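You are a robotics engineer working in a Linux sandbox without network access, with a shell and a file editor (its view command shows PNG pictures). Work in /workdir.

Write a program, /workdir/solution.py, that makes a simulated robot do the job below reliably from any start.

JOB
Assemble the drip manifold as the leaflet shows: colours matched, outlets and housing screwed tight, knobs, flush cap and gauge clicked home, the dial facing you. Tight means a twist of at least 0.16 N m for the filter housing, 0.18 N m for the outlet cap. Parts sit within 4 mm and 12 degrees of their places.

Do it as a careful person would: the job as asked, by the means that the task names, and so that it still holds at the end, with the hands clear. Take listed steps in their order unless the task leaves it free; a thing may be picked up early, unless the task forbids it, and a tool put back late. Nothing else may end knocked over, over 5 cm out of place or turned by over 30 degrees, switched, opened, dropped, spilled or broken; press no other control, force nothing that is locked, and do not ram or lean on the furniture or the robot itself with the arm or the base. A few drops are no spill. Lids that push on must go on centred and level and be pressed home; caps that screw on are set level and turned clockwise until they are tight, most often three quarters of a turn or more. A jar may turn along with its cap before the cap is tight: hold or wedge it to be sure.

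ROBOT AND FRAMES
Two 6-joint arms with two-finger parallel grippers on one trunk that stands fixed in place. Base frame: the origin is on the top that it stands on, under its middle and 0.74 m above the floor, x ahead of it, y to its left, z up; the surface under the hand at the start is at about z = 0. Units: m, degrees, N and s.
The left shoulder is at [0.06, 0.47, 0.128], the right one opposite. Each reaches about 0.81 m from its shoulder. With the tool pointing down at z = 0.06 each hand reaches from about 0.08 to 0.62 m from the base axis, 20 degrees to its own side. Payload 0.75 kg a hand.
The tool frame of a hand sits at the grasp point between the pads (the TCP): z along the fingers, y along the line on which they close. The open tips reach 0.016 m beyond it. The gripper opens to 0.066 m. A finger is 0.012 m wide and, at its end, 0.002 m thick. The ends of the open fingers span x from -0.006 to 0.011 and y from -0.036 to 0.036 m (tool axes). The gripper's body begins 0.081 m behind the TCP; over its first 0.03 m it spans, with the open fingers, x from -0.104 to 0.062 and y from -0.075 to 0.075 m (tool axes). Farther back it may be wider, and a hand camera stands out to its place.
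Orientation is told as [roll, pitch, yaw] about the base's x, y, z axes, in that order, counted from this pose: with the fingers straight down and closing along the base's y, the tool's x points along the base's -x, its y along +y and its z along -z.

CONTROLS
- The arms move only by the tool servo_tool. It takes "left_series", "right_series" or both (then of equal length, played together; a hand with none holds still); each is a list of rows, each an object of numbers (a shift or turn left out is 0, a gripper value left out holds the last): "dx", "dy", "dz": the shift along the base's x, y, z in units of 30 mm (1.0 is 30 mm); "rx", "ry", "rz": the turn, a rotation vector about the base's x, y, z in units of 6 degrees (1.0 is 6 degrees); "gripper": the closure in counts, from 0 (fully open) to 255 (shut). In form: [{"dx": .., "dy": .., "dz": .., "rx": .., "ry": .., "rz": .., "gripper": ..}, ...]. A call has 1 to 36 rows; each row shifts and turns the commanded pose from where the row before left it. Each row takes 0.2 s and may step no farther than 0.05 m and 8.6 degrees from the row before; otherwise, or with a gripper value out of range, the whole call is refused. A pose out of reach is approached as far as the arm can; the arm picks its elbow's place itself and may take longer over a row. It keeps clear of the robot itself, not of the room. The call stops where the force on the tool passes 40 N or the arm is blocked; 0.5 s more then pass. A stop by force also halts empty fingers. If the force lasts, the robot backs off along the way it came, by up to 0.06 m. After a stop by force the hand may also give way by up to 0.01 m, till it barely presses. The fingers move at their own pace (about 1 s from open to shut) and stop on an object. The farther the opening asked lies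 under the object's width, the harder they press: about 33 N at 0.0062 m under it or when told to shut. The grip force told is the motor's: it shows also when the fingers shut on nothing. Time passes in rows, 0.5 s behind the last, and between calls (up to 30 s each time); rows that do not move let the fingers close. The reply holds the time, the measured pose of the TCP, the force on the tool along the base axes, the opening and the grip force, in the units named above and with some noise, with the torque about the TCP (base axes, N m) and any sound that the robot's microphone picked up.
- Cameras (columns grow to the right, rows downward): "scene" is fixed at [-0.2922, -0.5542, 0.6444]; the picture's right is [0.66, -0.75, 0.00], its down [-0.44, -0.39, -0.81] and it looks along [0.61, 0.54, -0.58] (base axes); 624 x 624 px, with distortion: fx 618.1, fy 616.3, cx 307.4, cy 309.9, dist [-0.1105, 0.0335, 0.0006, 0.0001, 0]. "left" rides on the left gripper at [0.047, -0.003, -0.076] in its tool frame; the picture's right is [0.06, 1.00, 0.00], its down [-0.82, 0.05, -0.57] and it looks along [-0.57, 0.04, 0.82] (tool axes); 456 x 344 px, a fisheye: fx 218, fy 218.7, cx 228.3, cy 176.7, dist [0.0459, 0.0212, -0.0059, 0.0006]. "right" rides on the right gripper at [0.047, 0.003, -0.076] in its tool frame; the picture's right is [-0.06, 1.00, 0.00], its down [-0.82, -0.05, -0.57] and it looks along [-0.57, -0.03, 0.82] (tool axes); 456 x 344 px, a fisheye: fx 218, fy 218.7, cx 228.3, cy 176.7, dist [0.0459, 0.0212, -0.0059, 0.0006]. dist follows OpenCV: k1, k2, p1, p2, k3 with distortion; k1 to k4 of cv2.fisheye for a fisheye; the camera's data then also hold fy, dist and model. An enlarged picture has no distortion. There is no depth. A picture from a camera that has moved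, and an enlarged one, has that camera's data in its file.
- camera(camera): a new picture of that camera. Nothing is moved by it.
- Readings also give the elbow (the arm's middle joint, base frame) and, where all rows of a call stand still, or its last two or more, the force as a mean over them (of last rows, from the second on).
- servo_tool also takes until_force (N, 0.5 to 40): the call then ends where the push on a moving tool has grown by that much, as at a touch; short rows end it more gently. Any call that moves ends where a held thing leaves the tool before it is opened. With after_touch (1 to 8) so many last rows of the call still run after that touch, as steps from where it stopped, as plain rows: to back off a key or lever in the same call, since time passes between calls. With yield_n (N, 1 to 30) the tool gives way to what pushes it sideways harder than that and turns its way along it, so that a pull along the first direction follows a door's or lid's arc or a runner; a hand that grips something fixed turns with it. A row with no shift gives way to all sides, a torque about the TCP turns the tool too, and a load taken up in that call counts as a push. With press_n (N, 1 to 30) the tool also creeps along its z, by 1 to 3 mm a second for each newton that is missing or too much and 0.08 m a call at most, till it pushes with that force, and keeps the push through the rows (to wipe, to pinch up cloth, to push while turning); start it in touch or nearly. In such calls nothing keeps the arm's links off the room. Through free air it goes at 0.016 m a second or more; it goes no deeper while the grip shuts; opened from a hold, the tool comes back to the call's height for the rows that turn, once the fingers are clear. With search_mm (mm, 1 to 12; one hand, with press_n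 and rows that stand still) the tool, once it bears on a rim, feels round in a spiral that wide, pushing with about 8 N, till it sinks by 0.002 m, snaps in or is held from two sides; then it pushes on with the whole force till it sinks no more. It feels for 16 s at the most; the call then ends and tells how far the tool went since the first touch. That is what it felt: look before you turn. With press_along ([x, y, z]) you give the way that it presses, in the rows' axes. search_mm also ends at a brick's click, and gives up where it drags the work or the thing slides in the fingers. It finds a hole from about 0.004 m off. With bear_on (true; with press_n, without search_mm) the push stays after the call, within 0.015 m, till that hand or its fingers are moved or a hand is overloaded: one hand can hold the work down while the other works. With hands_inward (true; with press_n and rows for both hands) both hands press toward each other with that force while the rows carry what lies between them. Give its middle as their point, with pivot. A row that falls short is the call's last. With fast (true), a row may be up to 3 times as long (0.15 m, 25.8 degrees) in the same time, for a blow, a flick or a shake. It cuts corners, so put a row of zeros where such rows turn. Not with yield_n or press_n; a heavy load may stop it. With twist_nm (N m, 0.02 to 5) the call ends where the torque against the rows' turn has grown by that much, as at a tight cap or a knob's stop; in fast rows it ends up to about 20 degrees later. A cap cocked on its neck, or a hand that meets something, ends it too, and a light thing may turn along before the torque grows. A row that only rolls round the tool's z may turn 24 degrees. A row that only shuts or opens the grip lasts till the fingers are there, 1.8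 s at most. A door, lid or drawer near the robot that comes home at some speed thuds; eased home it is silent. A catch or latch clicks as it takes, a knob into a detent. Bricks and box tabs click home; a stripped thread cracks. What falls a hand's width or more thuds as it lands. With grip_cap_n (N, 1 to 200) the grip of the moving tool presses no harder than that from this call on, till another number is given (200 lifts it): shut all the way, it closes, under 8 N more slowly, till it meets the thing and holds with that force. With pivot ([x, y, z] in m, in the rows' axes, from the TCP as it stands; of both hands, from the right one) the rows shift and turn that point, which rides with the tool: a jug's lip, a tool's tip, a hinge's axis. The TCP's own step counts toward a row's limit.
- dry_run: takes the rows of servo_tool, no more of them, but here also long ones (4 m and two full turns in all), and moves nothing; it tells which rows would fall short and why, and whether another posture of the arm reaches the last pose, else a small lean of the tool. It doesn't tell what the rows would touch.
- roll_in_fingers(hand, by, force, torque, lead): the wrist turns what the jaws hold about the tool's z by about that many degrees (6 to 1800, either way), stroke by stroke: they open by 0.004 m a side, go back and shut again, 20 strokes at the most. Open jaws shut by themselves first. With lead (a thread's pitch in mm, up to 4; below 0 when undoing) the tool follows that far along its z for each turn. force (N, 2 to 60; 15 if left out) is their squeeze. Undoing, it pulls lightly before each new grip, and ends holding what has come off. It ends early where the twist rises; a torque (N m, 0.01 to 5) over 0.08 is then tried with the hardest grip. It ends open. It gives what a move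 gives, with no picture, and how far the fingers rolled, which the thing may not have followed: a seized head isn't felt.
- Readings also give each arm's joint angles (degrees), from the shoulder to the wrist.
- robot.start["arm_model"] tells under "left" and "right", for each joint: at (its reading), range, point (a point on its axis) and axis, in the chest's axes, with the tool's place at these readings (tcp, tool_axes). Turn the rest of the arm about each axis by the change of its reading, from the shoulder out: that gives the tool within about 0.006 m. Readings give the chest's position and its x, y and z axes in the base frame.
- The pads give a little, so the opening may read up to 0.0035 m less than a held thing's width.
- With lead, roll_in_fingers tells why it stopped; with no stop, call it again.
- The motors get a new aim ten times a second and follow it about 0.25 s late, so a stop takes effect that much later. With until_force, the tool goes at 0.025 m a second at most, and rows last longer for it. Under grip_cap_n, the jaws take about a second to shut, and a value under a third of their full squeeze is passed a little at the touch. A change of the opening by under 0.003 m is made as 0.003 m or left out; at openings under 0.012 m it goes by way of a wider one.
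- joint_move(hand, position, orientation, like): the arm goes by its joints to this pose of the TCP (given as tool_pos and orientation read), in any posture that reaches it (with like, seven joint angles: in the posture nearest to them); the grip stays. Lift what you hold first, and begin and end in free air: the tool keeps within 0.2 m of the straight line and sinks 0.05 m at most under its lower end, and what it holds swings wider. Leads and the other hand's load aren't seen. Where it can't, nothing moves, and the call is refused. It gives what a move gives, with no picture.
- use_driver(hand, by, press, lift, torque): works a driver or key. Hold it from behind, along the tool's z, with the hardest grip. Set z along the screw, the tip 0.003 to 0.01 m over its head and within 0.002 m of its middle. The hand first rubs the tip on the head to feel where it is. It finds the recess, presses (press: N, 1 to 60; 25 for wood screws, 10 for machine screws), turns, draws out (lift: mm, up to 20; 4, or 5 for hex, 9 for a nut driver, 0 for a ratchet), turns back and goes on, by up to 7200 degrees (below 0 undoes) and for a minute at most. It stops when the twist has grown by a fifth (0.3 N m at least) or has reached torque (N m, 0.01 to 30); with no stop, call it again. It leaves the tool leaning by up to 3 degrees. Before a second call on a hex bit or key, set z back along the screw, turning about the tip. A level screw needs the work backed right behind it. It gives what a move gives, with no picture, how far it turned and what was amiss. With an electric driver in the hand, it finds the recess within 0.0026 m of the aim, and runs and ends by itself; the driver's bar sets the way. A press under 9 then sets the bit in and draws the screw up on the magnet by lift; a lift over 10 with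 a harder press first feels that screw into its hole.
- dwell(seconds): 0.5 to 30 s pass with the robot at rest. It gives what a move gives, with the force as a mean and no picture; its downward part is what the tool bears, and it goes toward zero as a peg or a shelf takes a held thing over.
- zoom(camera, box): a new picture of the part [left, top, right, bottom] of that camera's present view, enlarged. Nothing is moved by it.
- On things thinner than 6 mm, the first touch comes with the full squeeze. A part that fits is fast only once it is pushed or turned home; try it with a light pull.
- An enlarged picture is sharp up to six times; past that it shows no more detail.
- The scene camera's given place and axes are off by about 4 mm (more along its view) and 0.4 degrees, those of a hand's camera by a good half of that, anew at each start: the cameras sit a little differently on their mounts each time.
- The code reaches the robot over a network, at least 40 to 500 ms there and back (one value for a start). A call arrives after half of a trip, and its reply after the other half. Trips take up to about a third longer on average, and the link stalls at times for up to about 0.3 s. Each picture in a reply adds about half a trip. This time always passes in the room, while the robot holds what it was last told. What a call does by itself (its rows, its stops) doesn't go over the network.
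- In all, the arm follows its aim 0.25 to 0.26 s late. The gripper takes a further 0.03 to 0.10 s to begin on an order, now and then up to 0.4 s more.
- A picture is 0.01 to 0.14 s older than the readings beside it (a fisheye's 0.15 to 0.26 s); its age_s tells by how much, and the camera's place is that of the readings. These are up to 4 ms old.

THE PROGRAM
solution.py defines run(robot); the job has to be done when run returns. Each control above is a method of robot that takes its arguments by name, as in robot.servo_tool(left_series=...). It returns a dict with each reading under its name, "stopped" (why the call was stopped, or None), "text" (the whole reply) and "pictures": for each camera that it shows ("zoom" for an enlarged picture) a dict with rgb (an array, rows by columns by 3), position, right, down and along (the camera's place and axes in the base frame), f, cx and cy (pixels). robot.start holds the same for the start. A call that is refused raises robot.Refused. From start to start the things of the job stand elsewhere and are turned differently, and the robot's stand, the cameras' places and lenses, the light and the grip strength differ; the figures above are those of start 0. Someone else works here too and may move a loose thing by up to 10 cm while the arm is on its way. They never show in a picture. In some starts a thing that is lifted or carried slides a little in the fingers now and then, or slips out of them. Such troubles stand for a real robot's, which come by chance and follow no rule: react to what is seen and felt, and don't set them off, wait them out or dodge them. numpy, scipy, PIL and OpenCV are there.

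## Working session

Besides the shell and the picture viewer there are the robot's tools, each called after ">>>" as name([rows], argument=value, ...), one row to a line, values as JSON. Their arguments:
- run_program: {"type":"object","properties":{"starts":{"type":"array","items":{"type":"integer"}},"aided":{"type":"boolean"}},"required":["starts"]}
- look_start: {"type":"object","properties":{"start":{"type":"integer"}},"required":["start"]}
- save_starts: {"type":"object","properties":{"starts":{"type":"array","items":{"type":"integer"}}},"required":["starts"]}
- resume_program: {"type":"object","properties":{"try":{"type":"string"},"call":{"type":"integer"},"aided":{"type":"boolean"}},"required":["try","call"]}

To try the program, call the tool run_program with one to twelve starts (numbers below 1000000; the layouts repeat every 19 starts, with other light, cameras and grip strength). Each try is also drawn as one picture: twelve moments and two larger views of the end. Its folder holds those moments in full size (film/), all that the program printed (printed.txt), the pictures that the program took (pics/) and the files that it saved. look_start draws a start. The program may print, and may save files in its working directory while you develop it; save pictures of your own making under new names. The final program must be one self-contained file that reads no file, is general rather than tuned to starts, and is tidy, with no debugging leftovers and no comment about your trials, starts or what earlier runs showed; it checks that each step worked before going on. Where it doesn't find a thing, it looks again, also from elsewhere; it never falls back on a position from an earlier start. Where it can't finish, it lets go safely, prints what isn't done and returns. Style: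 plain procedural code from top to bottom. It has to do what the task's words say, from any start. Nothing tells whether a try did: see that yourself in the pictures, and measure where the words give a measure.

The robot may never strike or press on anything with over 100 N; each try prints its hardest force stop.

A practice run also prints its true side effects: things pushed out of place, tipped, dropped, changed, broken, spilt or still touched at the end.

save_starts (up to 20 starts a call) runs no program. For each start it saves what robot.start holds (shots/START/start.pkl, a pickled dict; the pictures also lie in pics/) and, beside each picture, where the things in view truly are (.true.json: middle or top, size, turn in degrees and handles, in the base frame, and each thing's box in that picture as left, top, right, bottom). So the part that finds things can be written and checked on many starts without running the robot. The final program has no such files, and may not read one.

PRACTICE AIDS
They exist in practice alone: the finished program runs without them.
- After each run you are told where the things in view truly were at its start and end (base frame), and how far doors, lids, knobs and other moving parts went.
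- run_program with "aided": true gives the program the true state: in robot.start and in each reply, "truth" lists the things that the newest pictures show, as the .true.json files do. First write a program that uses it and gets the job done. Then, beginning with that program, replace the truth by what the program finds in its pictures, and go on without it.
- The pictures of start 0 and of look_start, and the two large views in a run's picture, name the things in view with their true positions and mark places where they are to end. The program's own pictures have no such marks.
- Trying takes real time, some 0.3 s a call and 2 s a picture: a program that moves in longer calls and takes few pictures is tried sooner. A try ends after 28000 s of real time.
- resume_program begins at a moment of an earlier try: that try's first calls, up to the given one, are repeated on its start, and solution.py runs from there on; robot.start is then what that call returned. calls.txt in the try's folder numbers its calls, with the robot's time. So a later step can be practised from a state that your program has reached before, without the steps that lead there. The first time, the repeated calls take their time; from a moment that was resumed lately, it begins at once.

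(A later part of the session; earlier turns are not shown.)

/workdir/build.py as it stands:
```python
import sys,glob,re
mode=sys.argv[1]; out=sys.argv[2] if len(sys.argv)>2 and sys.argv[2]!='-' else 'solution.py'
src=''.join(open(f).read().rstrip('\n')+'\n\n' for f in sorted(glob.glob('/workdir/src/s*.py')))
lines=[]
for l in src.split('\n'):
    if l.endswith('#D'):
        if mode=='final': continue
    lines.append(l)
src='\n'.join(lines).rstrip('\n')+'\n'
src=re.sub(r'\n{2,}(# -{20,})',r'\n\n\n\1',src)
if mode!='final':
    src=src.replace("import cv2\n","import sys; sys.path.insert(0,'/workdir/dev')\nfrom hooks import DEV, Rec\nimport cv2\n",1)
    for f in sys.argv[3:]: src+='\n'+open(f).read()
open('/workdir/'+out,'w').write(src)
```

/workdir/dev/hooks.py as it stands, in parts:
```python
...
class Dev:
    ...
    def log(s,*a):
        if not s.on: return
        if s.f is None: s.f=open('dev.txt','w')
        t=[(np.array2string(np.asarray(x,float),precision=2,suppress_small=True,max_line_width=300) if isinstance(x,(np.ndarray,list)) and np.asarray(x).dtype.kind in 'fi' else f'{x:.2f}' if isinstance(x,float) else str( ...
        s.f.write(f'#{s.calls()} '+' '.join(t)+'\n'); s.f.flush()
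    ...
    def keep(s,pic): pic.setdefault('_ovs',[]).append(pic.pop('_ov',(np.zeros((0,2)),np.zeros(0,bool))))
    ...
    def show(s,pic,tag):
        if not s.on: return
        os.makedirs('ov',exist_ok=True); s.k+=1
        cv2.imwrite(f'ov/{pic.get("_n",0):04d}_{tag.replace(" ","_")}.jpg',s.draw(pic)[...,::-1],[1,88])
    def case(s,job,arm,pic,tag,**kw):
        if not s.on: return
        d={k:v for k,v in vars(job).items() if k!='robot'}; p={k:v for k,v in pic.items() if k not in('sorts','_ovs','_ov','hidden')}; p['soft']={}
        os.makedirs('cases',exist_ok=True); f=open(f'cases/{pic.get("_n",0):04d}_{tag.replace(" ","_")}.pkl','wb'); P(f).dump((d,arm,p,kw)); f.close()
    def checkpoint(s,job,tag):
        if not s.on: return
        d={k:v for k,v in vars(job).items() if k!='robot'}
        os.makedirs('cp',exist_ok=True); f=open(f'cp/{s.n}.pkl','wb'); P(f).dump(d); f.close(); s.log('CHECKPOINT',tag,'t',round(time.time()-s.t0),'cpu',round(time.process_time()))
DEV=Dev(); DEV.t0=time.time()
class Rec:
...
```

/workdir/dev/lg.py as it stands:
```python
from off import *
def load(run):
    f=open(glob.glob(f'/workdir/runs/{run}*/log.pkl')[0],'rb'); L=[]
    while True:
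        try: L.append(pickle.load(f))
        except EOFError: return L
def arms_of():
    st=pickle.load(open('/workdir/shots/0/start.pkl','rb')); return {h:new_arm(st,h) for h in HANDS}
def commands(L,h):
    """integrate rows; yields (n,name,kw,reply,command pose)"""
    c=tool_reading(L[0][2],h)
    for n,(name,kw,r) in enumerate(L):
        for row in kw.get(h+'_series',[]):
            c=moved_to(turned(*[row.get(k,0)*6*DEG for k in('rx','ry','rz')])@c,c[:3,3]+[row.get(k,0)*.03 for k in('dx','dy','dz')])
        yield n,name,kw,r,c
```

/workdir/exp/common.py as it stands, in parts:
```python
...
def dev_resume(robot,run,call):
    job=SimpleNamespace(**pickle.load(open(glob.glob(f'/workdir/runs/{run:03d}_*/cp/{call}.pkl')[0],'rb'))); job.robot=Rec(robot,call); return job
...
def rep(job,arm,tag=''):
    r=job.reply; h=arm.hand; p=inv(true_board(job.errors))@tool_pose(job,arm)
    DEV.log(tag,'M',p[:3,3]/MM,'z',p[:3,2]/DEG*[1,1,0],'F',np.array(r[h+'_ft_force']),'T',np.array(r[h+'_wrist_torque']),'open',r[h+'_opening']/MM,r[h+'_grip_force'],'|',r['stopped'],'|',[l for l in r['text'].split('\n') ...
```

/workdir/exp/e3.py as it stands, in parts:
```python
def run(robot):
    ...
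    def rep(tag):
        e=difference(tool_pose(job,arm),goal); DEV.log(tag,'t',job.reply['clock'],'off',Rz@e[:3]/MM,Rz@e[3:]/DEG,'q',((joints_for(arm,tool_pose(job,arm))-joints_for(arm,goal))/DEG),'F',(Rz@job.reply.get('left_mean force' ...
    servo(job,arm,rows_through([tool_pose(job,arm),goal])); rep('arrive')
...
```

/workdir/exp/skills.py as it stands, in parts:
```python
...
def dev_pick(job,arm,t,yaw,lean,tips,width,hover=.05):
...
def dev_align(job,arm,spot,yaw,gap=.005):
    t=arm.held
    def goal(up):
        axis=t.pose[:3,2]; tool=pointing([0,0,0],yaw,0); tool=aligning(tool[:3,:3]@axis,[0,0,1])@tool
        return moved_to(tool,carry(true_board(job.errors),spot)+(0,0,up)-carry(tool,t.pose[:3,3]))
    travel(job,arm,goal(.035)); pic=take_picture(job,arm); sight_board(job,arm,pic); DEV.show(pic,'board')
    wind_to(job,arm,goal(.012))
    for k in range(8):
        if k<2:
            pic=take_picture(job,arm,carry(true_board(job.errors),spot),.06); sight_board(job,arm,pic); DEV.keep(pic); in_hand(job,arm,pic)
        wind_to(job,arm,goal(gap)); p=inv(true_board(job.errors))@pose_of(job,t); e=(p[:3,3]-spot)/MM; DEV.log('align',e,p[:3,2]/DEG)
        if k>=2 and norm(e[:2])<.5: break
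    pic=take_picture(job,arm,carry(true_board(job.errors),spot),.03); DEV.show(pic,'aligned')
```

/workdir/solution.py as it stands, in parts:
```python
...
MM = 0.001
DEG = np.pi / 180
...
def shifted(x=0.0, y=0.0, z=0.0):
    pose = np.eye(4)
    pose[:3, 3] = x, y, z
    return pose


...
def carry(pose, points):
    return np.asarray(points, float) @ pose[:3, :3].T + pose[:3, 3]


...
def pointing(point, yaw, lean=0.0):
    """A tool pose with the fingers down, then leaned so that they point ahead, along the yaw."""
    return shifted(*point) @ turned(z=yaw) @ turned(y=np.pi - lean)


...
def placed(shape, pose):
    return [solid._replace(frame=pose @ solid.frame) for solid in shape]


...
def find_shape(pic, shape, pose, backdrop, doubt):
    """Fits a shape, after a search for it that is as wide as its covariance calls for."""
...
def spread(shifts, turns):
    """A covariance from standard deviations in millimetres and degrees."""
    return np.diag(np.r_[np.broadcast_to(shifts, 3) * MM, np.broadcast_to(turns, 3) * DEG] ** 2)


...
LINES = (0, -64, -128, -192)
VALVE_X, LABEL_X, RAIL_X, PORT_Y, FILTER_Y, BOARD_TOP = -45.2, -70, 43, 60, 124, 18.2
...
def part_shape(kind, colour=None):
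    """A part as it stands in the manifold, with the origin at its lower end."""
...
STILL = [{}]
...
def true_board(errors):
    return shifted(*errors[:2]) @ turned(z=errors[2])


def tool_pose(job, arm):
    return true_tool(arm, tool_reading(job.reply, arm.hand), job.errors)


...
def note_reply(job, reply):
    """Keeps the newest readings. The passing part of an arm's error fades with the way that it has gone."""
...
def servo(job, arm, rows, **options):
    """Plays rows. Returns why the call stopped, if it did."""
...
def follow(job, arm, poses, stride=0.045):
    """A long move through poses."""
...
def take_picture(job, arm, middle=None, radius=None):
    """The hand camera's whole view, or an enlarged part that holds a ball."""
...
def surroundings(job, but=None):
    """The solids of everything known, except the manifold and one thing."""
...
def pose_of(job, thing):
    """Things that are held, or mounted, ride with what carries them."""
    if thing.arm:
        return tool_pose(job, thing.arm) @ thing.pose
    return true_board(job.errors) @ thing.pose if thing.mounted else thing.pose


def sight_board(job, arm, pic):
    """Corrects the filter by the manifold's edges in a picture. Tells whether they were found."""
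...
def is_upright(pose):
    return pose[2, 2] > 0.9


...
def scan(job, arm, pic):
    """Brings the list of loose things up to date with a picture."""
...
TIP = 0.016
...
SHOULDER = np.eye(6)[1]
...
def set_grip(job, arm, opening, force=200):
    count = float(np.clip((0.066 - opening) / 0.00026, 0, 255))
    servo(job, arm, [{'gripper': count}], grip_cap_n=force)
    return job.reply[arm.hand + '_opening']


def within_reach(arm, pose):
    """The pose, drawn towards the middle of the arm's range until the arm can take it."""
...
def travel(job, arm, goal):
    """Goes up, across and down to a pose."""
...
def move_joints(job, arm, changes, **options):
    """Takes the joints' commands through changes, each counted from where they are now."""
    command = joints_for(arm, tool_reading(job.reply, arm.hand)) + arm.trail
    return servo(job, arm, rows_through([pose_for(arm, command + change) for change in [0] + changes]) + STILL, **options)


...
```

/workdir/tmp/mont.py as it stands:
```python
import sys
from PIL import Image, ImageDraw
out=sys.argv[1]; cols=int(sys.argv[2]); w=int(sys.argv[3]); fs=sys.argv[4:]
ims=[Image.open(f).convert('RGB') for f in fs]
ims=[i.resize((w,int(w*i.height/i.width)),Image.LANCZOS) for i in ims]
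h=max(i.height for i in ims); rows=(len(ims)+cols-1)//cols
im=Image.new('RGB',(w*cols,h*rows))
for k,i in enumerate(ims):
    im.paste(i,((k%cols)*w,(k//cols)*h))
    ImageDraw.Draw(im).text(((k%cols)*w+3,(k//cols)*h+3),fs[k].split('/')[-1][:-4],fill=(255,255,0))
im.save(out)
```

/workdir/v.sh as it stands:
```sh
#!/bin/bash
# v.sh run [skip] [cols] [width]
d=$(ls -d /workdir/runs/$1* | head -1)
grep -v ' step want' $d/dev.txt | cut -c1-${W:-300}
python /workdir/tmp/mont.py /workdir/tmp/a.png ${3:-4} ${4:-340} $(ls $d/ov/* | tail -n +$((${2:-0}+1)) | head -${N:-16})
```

View /workdir/tmp/a.png

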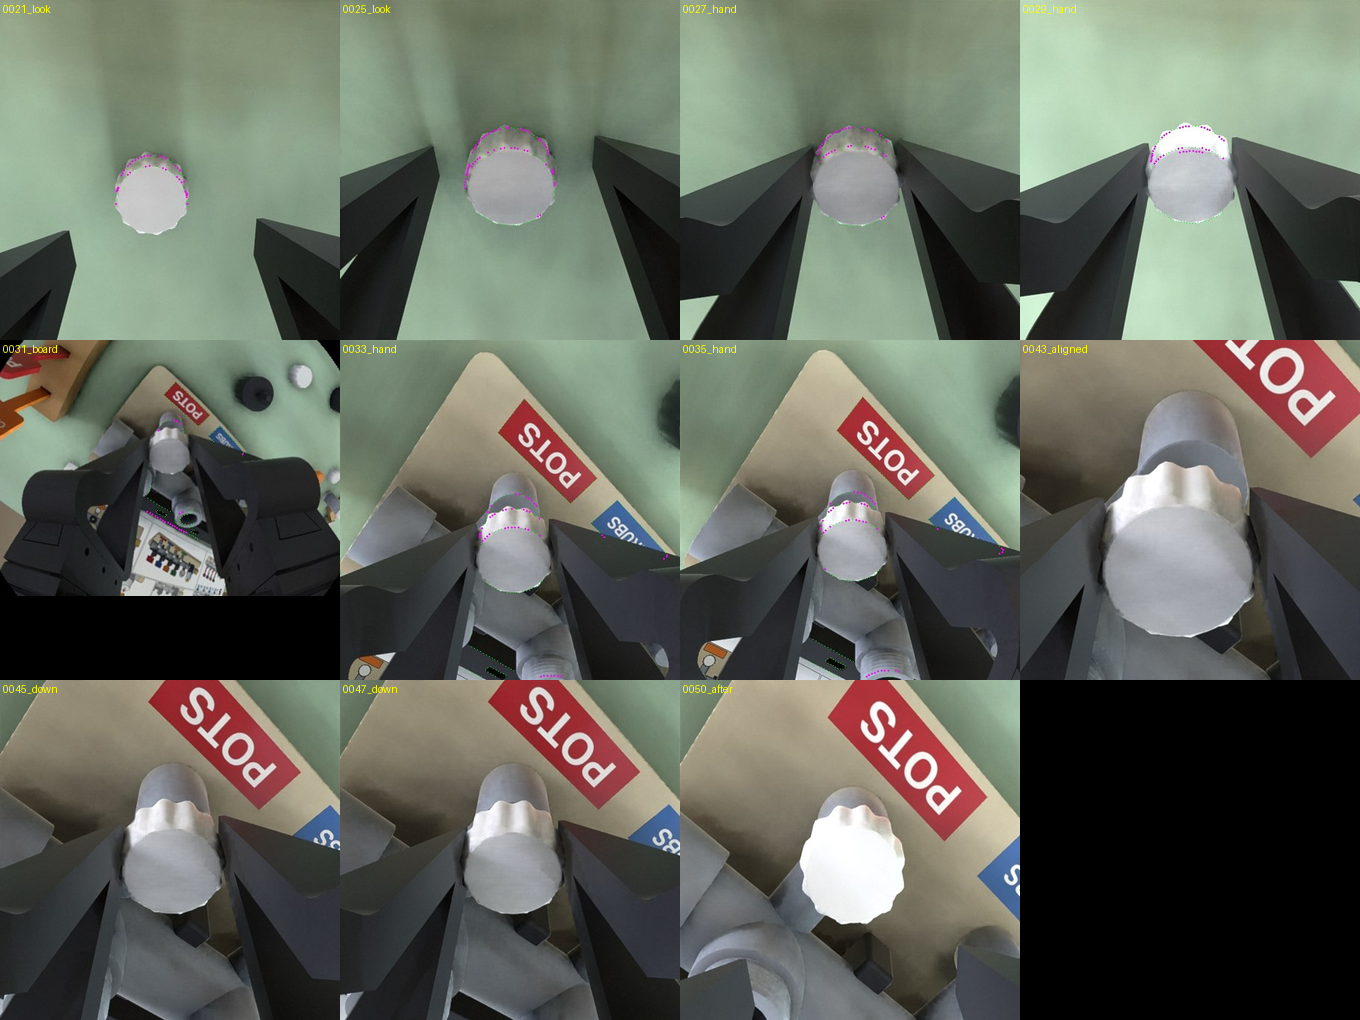

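```bash
cd /workdir && python - <<'EOF'
import sys; sys.path.insert(0,'dev')
from lg import *
L=load('016')
for n,(name,kw,r) in enumerate(L):
    if n+18 in (42,44,46): print(n+18,{k:v for k,v in r.items() if not k.startswith(('left_','right_','chest','text'))}); print(r['text'].split('\n')[:2], r['text'].split('\n')[-4:])
EOF
```

```text
42 {'stopped': None, 'clock': 66.4, "right joints allow a turn about the tool's z of": [170.0, -170.0], 'pictures': {}}
['clock: 66.4', 'left_tool_pos: [0.2968, 0.4991, 0.2681]'] ['right_elbow: [0.1539, -0.3719, 0.402]', "right joints allow a turn about the tool's z of: [170.0, -170.0]", 'chest position: [-0.0002, 0.0, 0.128]', 'chest axes: [[1.0, 0.0, 0.0], [0.0, 1.0, 0.0], [0.0, 0.0, 1.0]]']
44 {'stopped': 'stopped in row 3 (right hand): it sank and bears again, or is held from two sides; the commanded pose is now the measured one', 'clock': 69.7, "right joints allow a turn about the tool's z of": [170.0, -170.0], 'the right tool went since the first touch': [0.0, 0.0004, -0.007], 'stopped in row 3 (right hand)': 'it sank and bears again, or is held from two sides; the commanded pose is now the measured one', 'pictures': {}}
['clock: 69.7', 'left_tool_pos: [0.2967, 0.4991, 0.2681]'] ['the right tool went since the first touch: [0.0, 0.0004, -0.007]', 'chest position: [-0.0002, 0.0, 0.128]', 'chest axes: [[1.0, 0.0, 0.0001], [0.0, 1.0, 0.0], [-0.0001, 0.0, 1.0]]', 'stopped in row 3 (right hand): it sank and bears again, or is held from two sides; the commanded pose is now the measured one']
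46 {'stopped': None, 'clock': 72.8, "right joints allow a turn about the tool's z of": [170.0, -170.0], 'pictures': {}}
['clock: 72.8', 'left_tool_pos: [0.2967, 0.4991, 0.2679]'] ['right_elbow: [0.1581, -0.367, 0.399]', "right joints allow a turn about the tool's z of: [170.0, -170.0]", 'chest position: [-0.0002, 0.0, 0.128]', 'chest axes: [[1.0, 0.0, 0.0002], [0.0, 1.0, -0.0001], [-0.0002, 0.0001, 1.0]]']
```

```bash
cd /workdir && cat >> exp/common.py <<'EOF'
def extra(r): return {k:v for k,v in r.items() if not k.startswith(('left_','right_','chest','text','pictures','clock','left joints','right joints','stopped','truth'))}
def rep(job,arm,tag=''):
    r=job.reply; h=arm.hand; p=inv(true_board(job.errors))@tool_pose(job,arm)
    DEV.log(tag,'t',r['clock'],'M',p[:3,3]/MM,'z',p[:2,2]/DEG,'F',np.array(r.get(h+'_mean force',r[h+'_ft_force'])),'T',np.array(r[h+'_wrist_torque']),'open',r[h+'_opening']/MM,r[h+'_grip_force'],'|',r['stopped'],'|',extra(r))
def side_look(job,arm,spot,tag,radius=.03,yaw=20,lean=50,back=.04):
    P=carry(true_board(job.errors),spot); travel(job,arm,pointing(P+(0,0,.03),yaw*DEG,lean*DEG)@shifted(z=-back)); servo(job,arm,STILL)
    pic=take_picture(job,arm); sight_board(job,arm,pic); pic=take_picture(job,arm,P,radius); DEV.show(pic,tag)
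EOF
cat > exp/e7.py <<'EOF'
def run(robot):
    job=dev_resume(robot,16,43); job.robot=Rec(robot,50); DEV.n=50; note_reply(job,robot.start) if 'left_tool_pos' in robot.start else None
    arm=job.arms[1]; t=arm.held; arm.held=None; t.arm=None; t.mounted=True
    spot=np.array([VALVE_X,LINES[3],47])*MM; t.pose=shifted(*spot)
    servo(job,arm,STILL)
    side_look(job,arm,spot,'side')
    set_grip(job,arm,0)
    P=carry(true_board(job.errors),spot)
    travel(job,arm,pointing(P+(0,0,.015+TIP+.008),45*DEG,0)); rep(job,arm,'above')
    for f in (5,10,15,20,25,30):
        servo(job,arm,STILL*10,press_n=f); rep(job,arm,'press %d'%f)
    follow(job,arm,[shifted(z=.06)@tool_pose(job,arm)]); set_grip(job,arm,.066)
    side_look(job,arm,spot,'side')
EOF
python build.py dev solution.py exp/common.py exp/skills.py exp/e7.py; tail -3 runs/016_start0/calls.txt
```

```text
48 74.4 s servo_tool
49 75.7 s servo_tool
50 75.9 s zoom
```

>>> resume_program(try="016_start0", call=50)

```text
start 0: the program ran to its end; ended at 115 s after 19 calls; force stops 0; side effects: none; picture: runs/017_start0/film.png
truly, at the start (base frame, m): drip manifold middle [0.393, -0.001, 0.039], turned -90.0 degrees; filter screen middle [0.238, 0.164, 0.029], turned 63.0 degrees; flow insert middle [0.109, -0.04, 0.013], turned -79.0 degrees; line marker middle [0.321, -0.298, 0.056], turned -89.0 degrees; flow insert middle [0.256, 0.053, 0.013], turned 61.0 degrees; line marker middle [0.413, -0.297, 0.056], turned -89.0 degrees; flow insert middle [0.17, -0.149, 0.013], turned 24.0 degrees; line marker middle [0.275, -0.299, 0.056], turned -89.0 degrees; flow insert middle [0.155, 0.226, 0.013], turned -161.0 degrees; line marker middle [0.367, -0.298, 0.056], turned -89.0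 degrees; filter housing middle [0.459, 0.347, 0.025], turned -21.0 degrees; pressure gauge middle [0.264, 0.279, 0.01], turned -160.0 degrees; outlet cap middle [0.267, 0.444, 0.021], turned -105.0 degrees; valve knob middle [0.214, 0.109, 0.008], turned -3.0 degrees; outlet cap middle [0.357, 0.376, 0.021], turned -61.0 degrees; valve knob middle [0.3, -0.387, 0.008], turned 165.0 degrees
truly, at the end (base frame, m): drip manifold middle [0.393, -0.001, 0.039], turned -90.0 degrees; filter screen middle [0.238, 0.164, 0.029], turned 63.0 degrees; flow insert middle [0.109, -0.04, 0.013], turned -79.0 degrees; line marker middle [0.321, -0.298, 0.056], turned -89.0 degrees; flow insert middle [0.256, 0.053, 0.013], turned 61.0 degrees; line marker middle [0.413, -0.297, 0.056], turned -89.0 degrees; flow insert middle [0.17, -0.149, 0.013], turned 24.0 degrees; line marker middle [0.275, -0.299, 0.056], turned -89.0 degrees; flow insert middle [0.155, 0.226, 0.013], turned -161.0 degrees; line marker middle [0.367, -0.298, 0.056], turned -89.0 degrees; filter housing middle [0.459, 0.347, 0.025], turned -21.0 degrees; flush cap middle [0.087, 0.297, 0.008], turned -177.0 degrees; pressure gauge middle [0.264, 0.279, 0.01], turned -160.0 degrees; outlet cap middle [0.267, 0.444, 0.021], turned -105.0 degrees; valve knob middle [0.214, 0.109, 0.008], turned -3.0 degrees; outlet cap middle [0.357, 0.376, 0.021], turned -61.0 degrees
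```

```bash
cd /workdir && ./v.sh 017 0 2 456
```

```text
#54 board right match 0.83 257 surprise 0.73 move [-0.1  -0.38 -0.68] [-0.25  0.03 -0.08]
#57 above t 89.10 M [ -45.17 -191.36   87.33] z [-0.37  0.43] F [1.1 1.2 5.1] T [-0.34  0.19  0.  ] open 0.00 23.60 | None | {}
#58 press 5 t 91.80 M [ -43.96 -190.29   80.92] z [-0.23  0.57] F [0.57 1.58 8.96] T [-0.12 -0.01 -0.03] open 0.00 24.00 | None | {}
#59 press 10 t 94.60 M [ -43.85 -190.29   80.81] z [-0.16  0.64] F [ 1.17  2.24 13.94] T [-0.28  0.24  0.  ] open 0.00 23.60 | None | {}
#60 press 15 t 97.40 M [ -43.85 -190.3    80.68] z [0.03 0.88] F [ 0.26  1.2  18.51] T [-0.07 -0.01 -0.01] open 0.00 24.00 | None | {}
#61 press 20 t 100.20 M [ -44.25 -190.51   79.68] z [0.03 0.87] F [-4.01 -3.63 23.29] T [-0.61  0.66  0.01] open 0.00 23.80 | None | {'heard': 'snap'}
#62 press 25 t 102.90 M [ -44.15 -190.4    79.68] z [-0.04  0.94] F [-4.6  -3.9  28.85] T [-0.67  0.66  0.  ] open 0.00 23.30 | None | {}
#63 press 30 t 105.70 M [ -44.14 -190.31   79.56] z [0.09 1.09] F [-5.22 -4.29 34.84] T [-0.94  0.82  0.02] open 0.00 23.30 | None | {}
#68 board right match 0.88 254 surprise 0.72 move [ 0.33  0.06 -0.25] [-0.11 -0.05 -0.  ]
```

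View /workdir/tmp/a.png

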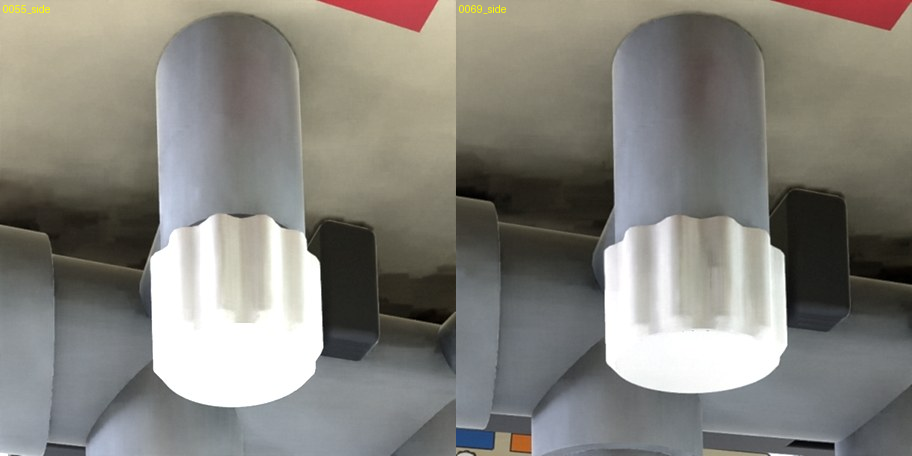

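```bash
cd /workdir && cat >> exp/skills.py <<'EOF'
def dev_find(job,arm,kind,view):
    travel(job,arm,view); pic=take_picture(job,arm); sight_board(job,arm,pic); DEV.show(pic,'find')
    F=sorted([f for f in scan(job,arm,pic) if f.kind==kind and is_upright(f.pose)],key=lambda f:-f.likeness); DEV.log('found',[(f.pose[:2,3].round(3).tolist(),round(f.likeness,2)) for f in F])
    job.things.append(F[0]); return F[0]
def where(job,t,spot): p=inv(true_board(job.errors))@pose_of(job,t); return '%s tilt %s'%(np.round((p[:3,3]-spot)/MM,1),np.round(p[:2,2]/DEG,1))
def snap(job,arm,spot,tag,radius=.045):
    pic=take_picture(job,arm,carry(true_board(job.errors),spot),radius); DEV.show(pic,tag); DEV.case(job,arm,pic,tag)
def let_go(job,arm,width):
    t=arm.held; t.pose=inv(true_board(job.errors))@pose_of(job,t); t.mounted=True; t.arm=arm.held=None
    set_grip(job,arm,width+.012); rep(job,arm,'open'); follow(job,arm,[within_reach(arm,shifted(z=.06)@tool_pose(job,arm))])
EOF
cat > exp/e7.py <<'EOF'
def run(robot):
    job=dev_resume(robot,15,18)
    for t in job.things: t.shape=part_shape(t.kind,t.colour)
    arm=job.arms[1]; t=min(job.things,key=lambda t:norm(t.pose[:2,3]-(.17,-.149))); t.colour='blue'; t.shape=part_shape('insert','blue')
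    dev_pick(job,arm,t,30*DEG,0,.017,.025); DEV.checkpoint(job,'picked')
    spot=np.array([0,LINES[2],78])*MM
    dev_align(job,arm,spot,45*DEG); DEV.checkpoint(job,'aligned')
    servo(job,arm,STILL*3,press_n=8,search_mm=4); rep(job,arm,'search '+where(job,t,spot)); snap(job,arm,spot,'down')
    let_go(job,arm,.025); snap(job,arm,spot,'after'); DEV.log('refit',refine_m(job,arm,t,spot))
    t=dev_find(job,arm,'cap',pointing([.25,-.15,.2],0,0))
    dev_pick(job,arm,t,30*DEG,0,.005,.036); DEV.checkpoint(job,'picked')
    spot=np.array([0,LINES[2],87])*MM
    dev_align(job,arm,spot,45*DEG); DEV.checkpoint(job,'aligned')
    servo(job,arm,STILL*3,press_n=8,search_mm=4); rep(job,arm,'search '+where(job,t,spot)); snap(job,arm,spot,'down'); DEV.checkpoint(job,'set')
def refine_m(job,arm,t,spot):
    pic=take_picture(job,arm,carry(true_board(job.errors),spot),.06); sight_board(job,arm,pic); DEV.keep(pic)
    t.pose=shifted(*spot[:2],t.pose[2,3])
    fit=find_shape(pic,t.shape,pose_of(job,t),surroundings(job,t)+placed(job.manifold,true_board(job.errors)),spread((.5,.5,4),(1,1,.01))); DEV.show(pic,'refit')
    t.pose=inv(true_board(job.errors))@fit.pose; return where(job,t,spot),fit.match
EOF
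sed -i 's/for k in range(8):/for k in range(5):/; s/norm(e\[:2\])<.5/norm(e[:2])<1.2/' exp/skills.py
python build.py dev solution.py exp/common.py exp/skills.py exp/e7.py
```

```text
(no output)
```

>>> resume_program(try="015_start0", call=18)

```text
start 0: the program crashed; ended at 87 s after 30 calls; force stops 0; side effects: none; picture: runs/018_start0/film.png
truly, at the start (base frame, m): drip manifold middle [0.393, -0.001, 0.039], turned -90.0 degrees; filter screen middle [0.238, 0.164, 0.029], turned 63.0 degrees; flow insert middle [0.109, -0.04, 0.013], turned -79.0 degrees; line marker middle [0.321, -0.298, 0.056], turned -89.0 degrees; flow insert middle [0.256, 0.053, 0.013], turned 61.0 degrees; line marker middle [0.413, -0.297, 0.056], turned -89.0 degrees; flow insert middle [0.17, -0.149, 0.013], turned 24.0 degrees; line marker middle [0.275, -0.299, 0.056], turned -89.0 degrees; flow insert middle [0.155, 0.226, 0.013], turned -161.0 degrees; line marker middle [0.367, -0.298, 0.056], turned -89.0 degrees; filter housing middle [0.459, 0.347, 0.025], turned -21.0 degrees; pressure gauge middle [0.264, 0.279, 0.01], turned -160.0 degrees; outlet cap middle [0.267, 0.444, 0.021], turned -105.0 degrees; valve knob middle [0.214, 0.109, 0.008], turned -3.0 degrees; outlet cap middle [0.357, 0.376, 0.021], turned -61.0 degrees; valve knob middle [0.3, -0.387, 0.008], turned 165.0 degrees
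truly, at the end (base frame, m): drip manifold middle [0.393, -0.001, 0.039], turned -90.0 degrees; filter screen middle [0.238, 0.164, 0.029], turned 63.0 degrees; flow insert middle [0.109, -0.04, 0.013], turned -79.0 degrees; line marker middle [0.321, -0.298, 0.056], turned -89.0 degrees; flow insert middle [0.256, 0.053, 0.013], turned 61.0 degrees; line marker middle [0.413, -0.297, 0.056], turned -89.0 degrees; flow insert middle [0.403, -0.107, 0.075], turned 25.0 degrees; line marker middle [0.275, -0.299, 0.056], turned -89.0 degrees; flow insert middle [0.155, 0.226, 0.013], turned -161.0 degrees; line marker middle [0.367, -0.298, 0.056], turned -89.0 degrees; filter housing middle [0.459, 0.347, 0.025], turned -21.0 degrees; flush cap middle [0.087, 0.297, 0.008], turned -177.0 degrees; pressure gauge middle [0.264, 0.279, 0.01], turned -160.0 degrees; outlet cap middle [0.267, 0.444, 0.021], turned -105.0 degrees; valve knob middle [0.214, 0.109, 0.008], turned -3.0 degrees; outlet cap middle [0.357, 0.376, 0.021], turned -61.0 degrees
Traceback (most recent call last):
  File "solution.py", line 1005, in run
    t=dev_find(job,arm,'cap',pointing([.25,-.15,.2],0,0))
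  File "solution.py", line 987, in dev_find
    F=sorted([f for f in scan(job,arm,pic) if f.kind==kind and is_upright(f.pose)],key=lambda f:-f.likeness); DEV.log('found',[(f.pose[:2,3].round(3).tolist(),round(f.likeness,2)) for f in F])
                                                                                                              ~~~~~~~^^^^^^^^^^^^^^^^^^^^^^^^^^^^^^^^^^^^^^^^^^^^^^^^^^^^^^^^^^^^^^^^^^^^^^^^^^^
  File "/workdir/dev/hooks.py", line 10, in log
    t=[(np.array2string(np.asarray(x,float),precision=2,suppress_small=True,max_line_width=300) if isinstance(x,(np.ndarray,list)) and np.asarray(x).dtype.kind in 'fi' else f'{x:.2f}' if isinstance(x,float) else str(x)) for x in a]
                                                                                                                                       ~~~~~~~~~~^^^
ValueError: setting an array element with a sequence. The requested array has an inhomogeneous shape after 2 dimensions. The detected shape was (1, 2) + inhomogeneous part.
```

```bash
cd /workdir && N=24 ./v.sh 018 0 6 300
```

```text
#20 hover t 36.90 M [-230.75 -175.16   85.92] z [-1.6  -0.01] F [0.5 0.4 5.2] T [-0.38  0.13  0.02] open 46.90 0.10 | None | {}
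#21 look insert [ 166.21 -147.79   -0.33] 0.58 64 in tool [-3.5   4.41 86.26]
#22 err [-1.34 -1.44  0.21]
#23 err [2.06 2.99 0.76]
#24 err [0.96 1.69 2.92]
#25 err [-0.76 -1.74 -1.68]
#26 look insert [ 167.76 -147.26   -2.  ] 0.59 79 in tool [-3.56  1.01 32.94]
#27 shut t 44.50 M [-232.71 -172.06   31.  ] z [-0.37 -0.82] F [-0.66 -1.12  2.91] T [-0.27  0.18 -0.04] open 23.20 33.00 | None | {}
#28 in hand [-3.48  1.12 33.63] [ -2.51  -0.41 -57.24] 0.76 61
#29 lifted t 46.20 M [-231.2  -168.55   82.84] z [-0.21 -0.26] F [ 0.   0.5 -8.4] T [ 0.41 -0.12  0.05] open 23.20 32.80 | None | {}
#30 in hand [-3.64  1.25 32.64] [  0.72  -0.57 -57.29] 0.70 66
#30 CHECKPOINT picked t 25 cpu 1
#32 board right match 0.90 294 surprise 0.46 move [ 0.02 -0.15  0.08] [-0.05 -0.06 -0.04]
#34 board right match 0.86 339 surprise 2.29 move [-0.17  0.75  0.1 ] [ 0.04 -0.24 -0.  ]
#34 in hand [-2.96  1.27 32.05] [ -0.91  -0.82 -57.28] 0.62 49
#35 align [-0.54  1.78  6.1 ] [ 0.09  0.13 57.3 ]
#36 board right match 0.86 335 surprise 0.81 move [-0.1   0.06  0.15] [ 0.03 -0.05  0.02]
#36 in hand [-3.02  1.23 32.51] [ -2.07  -1.7  -57.23] 0.70 48
#37 align [-0.36 -1.34  5.25] [ 0.03  0.01 57.3 ]
#38 align [0.54 1.24 4.84] [-0.11 -0.14 57.3 ]
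#39 align [-0.15 -0.12  4.57] [ 0.17  0.01 57.3 ]
#40 CHECKPOINT aligned t 62 cpu 1
#41 search [  0.3   1.2 -15.1] tilt [-1.7 -0.1] t 79.50 M [  -3.57 -129.94   95.21] z [4.35 0.26] F [ 2.05 -1.25 12.1 ] T [-0.06 -0.17 -0.04] open 23.60 33.20 | None | {'the right tool went since the first touch': [-0.0014, -0.0001, -0.0009]}
#43 open t 81.00 M [  -8.6  -125.16   95.03] z [4.13 0.64] F [ 4.86  0.74 10.  ] T [-0.46  0.16  0.01] open 37.90 1.30 | None | {}
#46 board right match 0.87 370 surprise 0.97 move [0.18 0.28 0.34] [ 0.01 -0.1  -0.01]
#46 refit ('[  0.2   0.3 -15.8] tilt [0.2 0.4]', np.float64(0.5876288659793815))
#48 board right match 0.92 140 surprise 0.68 move [-0.4   0.51 -0.36] [0.05 0.08 0.  ]
```

View /workdir/tmp/a.png

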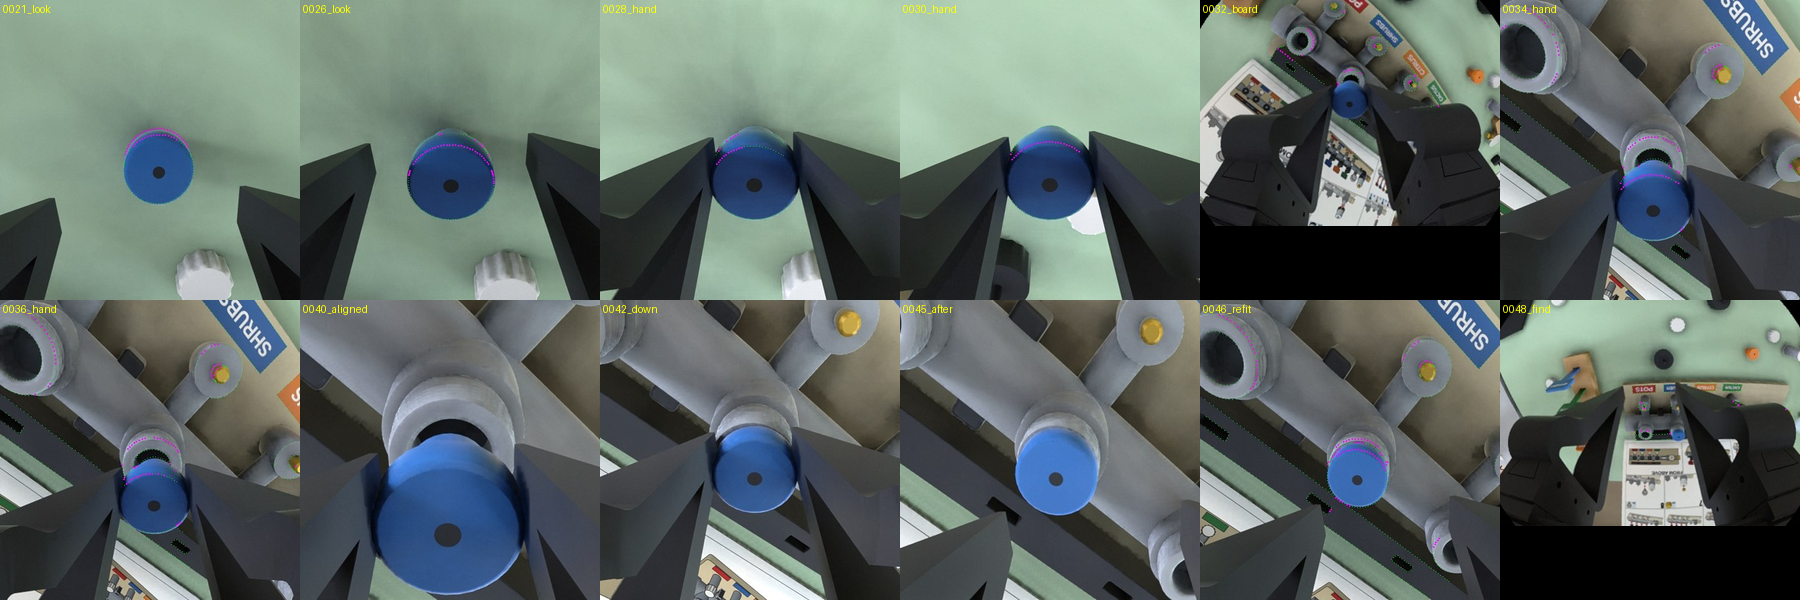

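```bash
cd /workdir && sed -i "s/DEV.log('found',\[(f.pose\[:2,3\].round(3).tolist(),round(f.likeness,2)) for f in F\])/DEV.log('found',str([(f.pose[:2,3].round(3).tolist(),round(f.likeness,2)) for f in F]))/" exp/skills.py
cat >> exp/skills.py <<'EOF'
def refine_m(job,arm,t,spot):
    pic=take_picture(job,arm,carry(true_board(job.errors),spot),.06); sight_board(job,arm,pic); DEV.keep(pic)
    t.pose=shifted(*spot[:2],t.pose[2,3])
    fit=find_shape(pic,t.shape,pose_of(job,t),surroundings(job,t)+placed(job.manifold,true_board(job.errors)),spread((.5,.5,4),(1,1,.01))); DEV.show(pic,'refit')
    t.pose=inv(true_board(job.errors))@fit.pose; return where(job,t,spot),fit.match
def dev_down(job,arm,spot,n,step=.005):
    r=norm((tool_pose(job,arm)[:3,3]-arm.shoulder)[:2])
    for k in range(n):
        move_joints(job,arm,[SHOULDER*step/r]); rep(job,arm,'down '+where(job,arm.held,spot))
def resume2(robot,run,cp,call):
    job=dev_resume(robot,run,cp); DEV.n=call; servo(job,job.arms[0],STILL)
    for t in job.things: t.shape=part_shape(t.kind,t.colour)
    return job
EOF
cat > exp/e7.py <<'EOF'
def run(robot):
    job=resume2(robot,18,40,48); arm=job.arms[1]; t=arm.held; t.arm=arm.held=None; t.mounted=True; t.pose=shifted(0,LINES[2]*MM,.062)
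    t=dev_find(job,arm,'cap',pointing([.25,-.15,.2],0,0))
    dev_pick(job,arm,t,30*DEG,0,.005,.036); DEV.checkpoint(job,'picked')
    spot=np.array([0,LINES[2],87])*MM
    dev_align(job,arm,spot,110*DEG); DEV.checkpoint(job,'aligned')
    dev_down(job,arm,spot,6); snap(job,arm,spot,'down'); DEV.checkpoint(job,'set')
EOF
python build.py dev solution.py exp/common.py exp/skills.py exp/e7.py
```

```text
(no output)
```

>>> resume_program(try="018_start0", call=48)

```text
start 0: the program ran to its end; ended at 126 s after 31 calls; force stops 0; side effects: drip outlet4 is still touched; picture: runs/019_start0/film.png
truly, at the start (base frame, m): drip manifold middle [0.393, -0.001, 0.039], turned -90.0 degrees; filter screen middle [0.238, 0.164, 0.029], turned 63.0 degrees; flow insert middle [0.109, -0.04, 0.013], turned -79.0 degrees; line marker middle [0.321, -0.298, 0.056], turned -89.0 degrees; flow insert middle [0.256, 0.053, 0.013], turned 61.0 degrees; line marker middle [0.413, -0.297, 0.056], turned -89.0 degrees; flow insert middle [0.17, -0.149, 0.013], turned 24.0 degrees; line marker middle [0.275, -0.299, 0.056], turned -89.0 degrees; flow insert middle [0.155, 0.226, 0.013], turned -161.0 degrees; line marker middle [0.367, -0.298, 0.056], turned -89.0 degrees; filter housing middle [0.459, 0.347, 0.025], turned -21.0 degrees; pressure gauge middle [0.264, 0.279, 0.01], turned -160.0 degrees; outlet cap middle [0.267, 0.444, 0.021], turned -105.0 degrees; valve knob middle [0.214, 0.109, 0.008], turned -3.0 degrees; outlet cap middle [0.357, 0.376, 0.021], turned -61.0 degrees; valve knob middle [0.3, -0.387, 0.008], turned 165.0 degrees
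truly, at the end (base frame, m): drip manifold middle [0.393, -0.001, 0.039], turned -90.0 degrees; filter screen middle [0.238, 0.164, 0.029], turned 63.0 degrees; flow insert middle [0.109, -0.04, 0.013], turned -79.0 degrees; line marker middle [0.321, -0.298, 0.056], turned -89.0 degrees; flow insert middle [0.256, 0.053, 0.013], turned 61.0 degrees; line marker middle [0.275, -0.299, 0.056], turned -89.0 degrees; flow insert middle [0.155, 0.226, 0.013], turned -161.0 degrees; filter housing middle [0.459, 0.347, 0.025], turned -21.0 degrees; flush cap middle [0.087, 0.297, 0.008], turned -177.0 degrees; pressure gauge middle [0.264, 0.279, 0.01], turned -160.0 degrees; outlet cap middle [0.267, 0.444, 0.021], turned -105.0 degrees; valve knob middle [0.214, 0.109, 0.008], turned -3.0 degrees; outlet cap middle [0.357, 0.376, 0.021], turned -61.0 degrees; outlet cap middle [0.164, -0.029, 0.021], turned -35.0 degrees; valve knob middle [0.132, -0.314, 0.008], turned 159.0 degrees; outlet cap middle [0.403, -0.107, 0.095], turned 103.0 degrees
```

```bash
cd /workdir && N=24 ./v.sh 019 0 5 340
```

```text
#51 board right match 0.90 129 surprise 0.51 move [-0.15  0.59 -0.1 ] [ 0.06  0.03 -0.  ]
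#51 found [([0.27, -0.13], np.float64(0.92))]
#53 hover t 95.20 M [-131.66 -157.86   79.96] z [-0.42  1.35] F [1.8 1.4 4.7] T [-0.37  0.16  0.02] open 58.50 0.10 | None | {}
#54 look cap [ 270.03 -128.99    0.35] 0.66 127 in tool [-6.02  3.19 79.75]
#55 err [-2.61  0.1   0.23]
#56 err [2.62 2.13 1.77]
#57 err [2.34 2.33 1.24]
#58 err [ 0.19 -0.26  0.71]
#59 look cap [ 270.07 -128.93    1.19] 0.57 141 in tool [-0.01  0.34 20.87]
#60 shut t 102.90 M [-128.57 -150.75   22.26] z [ 0.07 -0.04] F [ 5.78  7.49 -2.15] T [0.14 0.02 0.01] open 34.70 33.20 | None | {}
#61 in hand [-1.08  0.92 21.9 ] [  1.69   0.13 -57.27] 0.50 93
#62 lifted t 104.60 M [-127.22 -147.32   73.74] z [0.35 0.37] F [-0.3  0.4 -8. ] T [ 0.32 -0.24 -0.02] open 34.70 32.90 | None | {}
#63 in hand [-0.9   1.05 21.85] [  1.28   0.   -57.28] 0.59 112
#63 CHECKPOINT picked t 173 cpu 2
#65 board right match 0.85 270 surprise 0.92 move [-0.15 -0.36  0.07] [-0.01 -0.03 -0.12]
#67 board right match 0.84 340 surprise 1.64 move [-0.48  0.12  0.08] [-0.08  0.1   0.08]
#67 in hand [-1.01  1.02 21.97] [  1.5   -0.28 -57.28] 0.67 107
#68 align [ 0.08 -0.53  3.08] [ 0.22  0.22 57.29]
#69 board right match 0.86 398 surprise 1.34 move [-0.36 -0.05  0.31] [-0.03  0.01  0.02]
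#69 in hand [-1.2   1.05 22.15] [  1.71  -0.41 -57.27] 0.62 88
#70 align [-0.21 -0.84  6.78] [-0.12  0.   57.3 ]
#71 align [0.11 0.01 4.72] [ 0.06  0.11 57.3 ]
#72 CHECKPOINT aligned t 205 cpu 2
#73 down [-0.4 -0.3 -1.8] tilt [0.4 0.5] t 120.00 M [   0.82 -128.26  107.38] z [ 0.54 -1.96] F [-6.3 -7.8  0.7] T [ 0.27 -0.23  0.07] open 34.70 33.00 | None | {}
#74 down [-0.8 -0.5 -6.7] tilt [0.9 1. ] t 121.20 M [   0.58 -128.27  102.48] z [ 0.11 -2.47] F [-3.8 -4.8  1.6] T [ 0.06 -0.03  0.05] open 34.70 33.10 | None | {}
#75 down [-1.1 -0.6 -8.9] tilt [1.  1.2] t 122.30 M [   0.27 -128.38  100.21] z [-0.04 -2.65] F [-5.7 -8.   2.8] T [ 0.26 -0.1   0.01] open 34.70 32.90 | None | {}
#76 down [-1.  -0.5 -9.1] tilt [1.  1.2] t 123.50 M [   0.37 -128.28  100.01] z [-0.04 -2.65] F [-2.  -2.   9.3] T [-0.21  0.34  0.  ] open 34.70 32.40 | None | {}
#77 down [ -1.8   0.7 -13.8] tilt [1.2 1.3] t 124.60 M [  -0.34 -127.01   95.35] z [-0.22 -2.73] F [-2.6 -3.3  7.6] T [ 0.19 -0.16  0.07] open 34.70 33.30 | None | {}
#78 down [ -1.8   0.7 -13.9] tilt [1.2 1.3] t 125.80 M [  -0.34 -127.01   95.25] z [-0.22 -2.73] F [-7.3 -7.  10.5] T [ 0.22 -0.37  0.  ] open 34.70 33.20 | None | {}
#79 CHECKPOINT set t 227 cpu 2
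```

View /workdir/tmp/a.png

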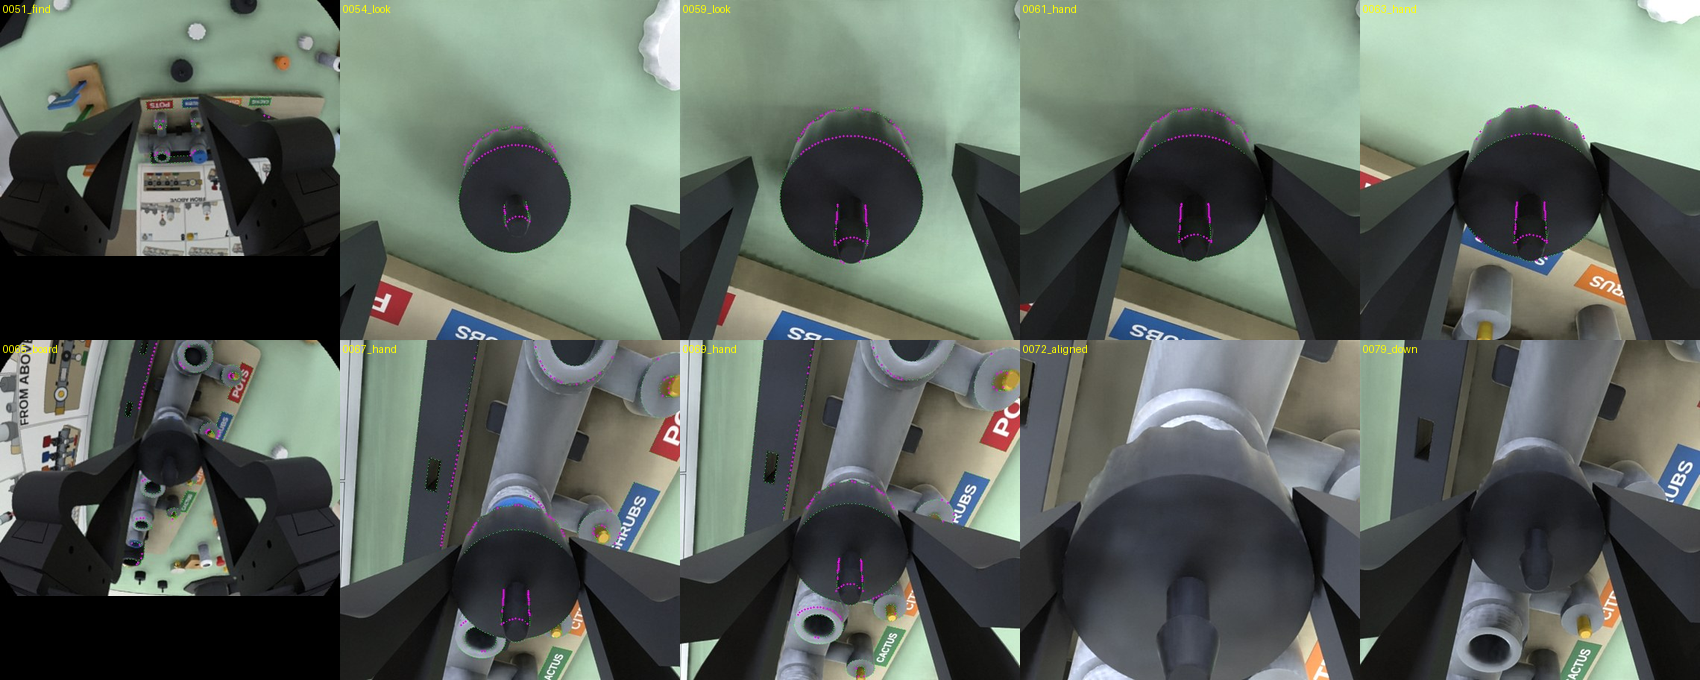

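```bash
cd /workdir && cat > exp/e7.py <<'EOF'
def run(robot):
    job=dev_resume(robot,19,79); arm=job.arms[1]; t=arm.held
    spot=np.array([0,LINES[2],87])*MM
    for k in range(11):
        piv=pose_of(job,t)[:3,3]-tool_pose(job,arm)[:3,3]
        servo(job,arm,[{'rz':-1.25}]*4,pivot=piv.tolist(),twist_nm=.3); rep(job,arm,'turn %.0f '%job.reply['right_joint angles'][6]+where(job,t,spot))
        if job.reply['stopped']: break
    snap(job,arm,spot,'turned'); DEV.checkpoint(job,'turned')
EOF
python build.py dev solution.py exp/common.py exp/skills.py exp/e7.py
```

```text
(no output)
```

>>> resume_program(try="019_start0", call=79)

```text
start 0: the program ran to its end; ended at 142 s after 12 calls; force stops 0; side effects: drip outlet4 is still touched; picture: runs/020_start0/film.png
truly, at the start (base frame, m): drip manifold middle [0.393, -0.001, 0.039], turned -90.0 degrees; filter screen middle [0.238, 0.164, 0.029], turned 63.0 degrees; flow insert middle [0.109, -0.04, 0.013], turned -79.0 degrees; line marker middle [0.321, -0.298, 0.056], turned -89.0 degrees; flow insert middle [0.256, 0.053, 0.013], turned 61.0 degrees; line marker middle [0.413, -0.297, 0.056], turned -89.0 degrees; flow insert middle [0.17, -0.149, 0.013], turned 24.0 degrees; line marker middle [0.275, -0.299, 0.056], turned -89.0 degrees; flow insert middle [0.155, 0.226, 0.013], turned -161.0 degrees; line marker middle [0.367, -0.298, 0.056], turned -89.0 degrees; filter housing middle [0.459, 0.347, 0.025], turned -21.0 degrees; pressure gauge middle [0.264, 0.279, 0.01], turned -160.0 degrees; outlet cap middle [0.267, 0.444, 0.021], turned -105.0 degrees; valve knob middle [0.214, 0.109, 0.008], turned -3.0 degrees; outlet cap middle [0.357, 0.376, 0.021],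 turned -61.0 degrees; valve knob middle [0.3, -0.387, 0.008], turned 165.0 degrees
truly, at the end (base frame, m): drip manifold middle [0.393, -0.001, 0.039], turned -90.0 degrees; filter screen middle [0.238, 0.164, 0.029], turned 63.0 degrees; flow insert middle [0.109, -0.04, 0.013], turned -79.0 degrees; line marker middle [0.321, -0.298, 0.056], turned -89.0 degrees; flow insert middle [0.256, 0.053, 0.013], turned 61.0 degrees; flow insert middle [0.403, -0.108, 0.075], turned 25.0 degrees; line marker middle [0.275, -0.299, 0.056], turned -89.0 degrees; flow insert middle [0.155, 0.226, 0.013], turned -161.0 degrees; filter housing middle [0.459, 0.347, 0.025], turned -21.0 degrees; flush cap middle [0.087, 0.297, 0.008], turned -177.0 degrees; pressure gauge middle [0.264, 0.279, 0.01], turned -160.0 degrees; outlet cap middle [0.267, 0.444, 0.021], turned -105.0 degrees; valve knob middle [0.214, 0.109, 0.008], turned -3.0 degrees; outlet cap middle [0.357, 0.376, 0.021], turned -61.0 degrees; outlet cap middle [0.164, -0.029, 0.021], turned -35.0 degrees; valve knob middle [0.132, -0.314, 0.008], turned 159.0 degrees
```

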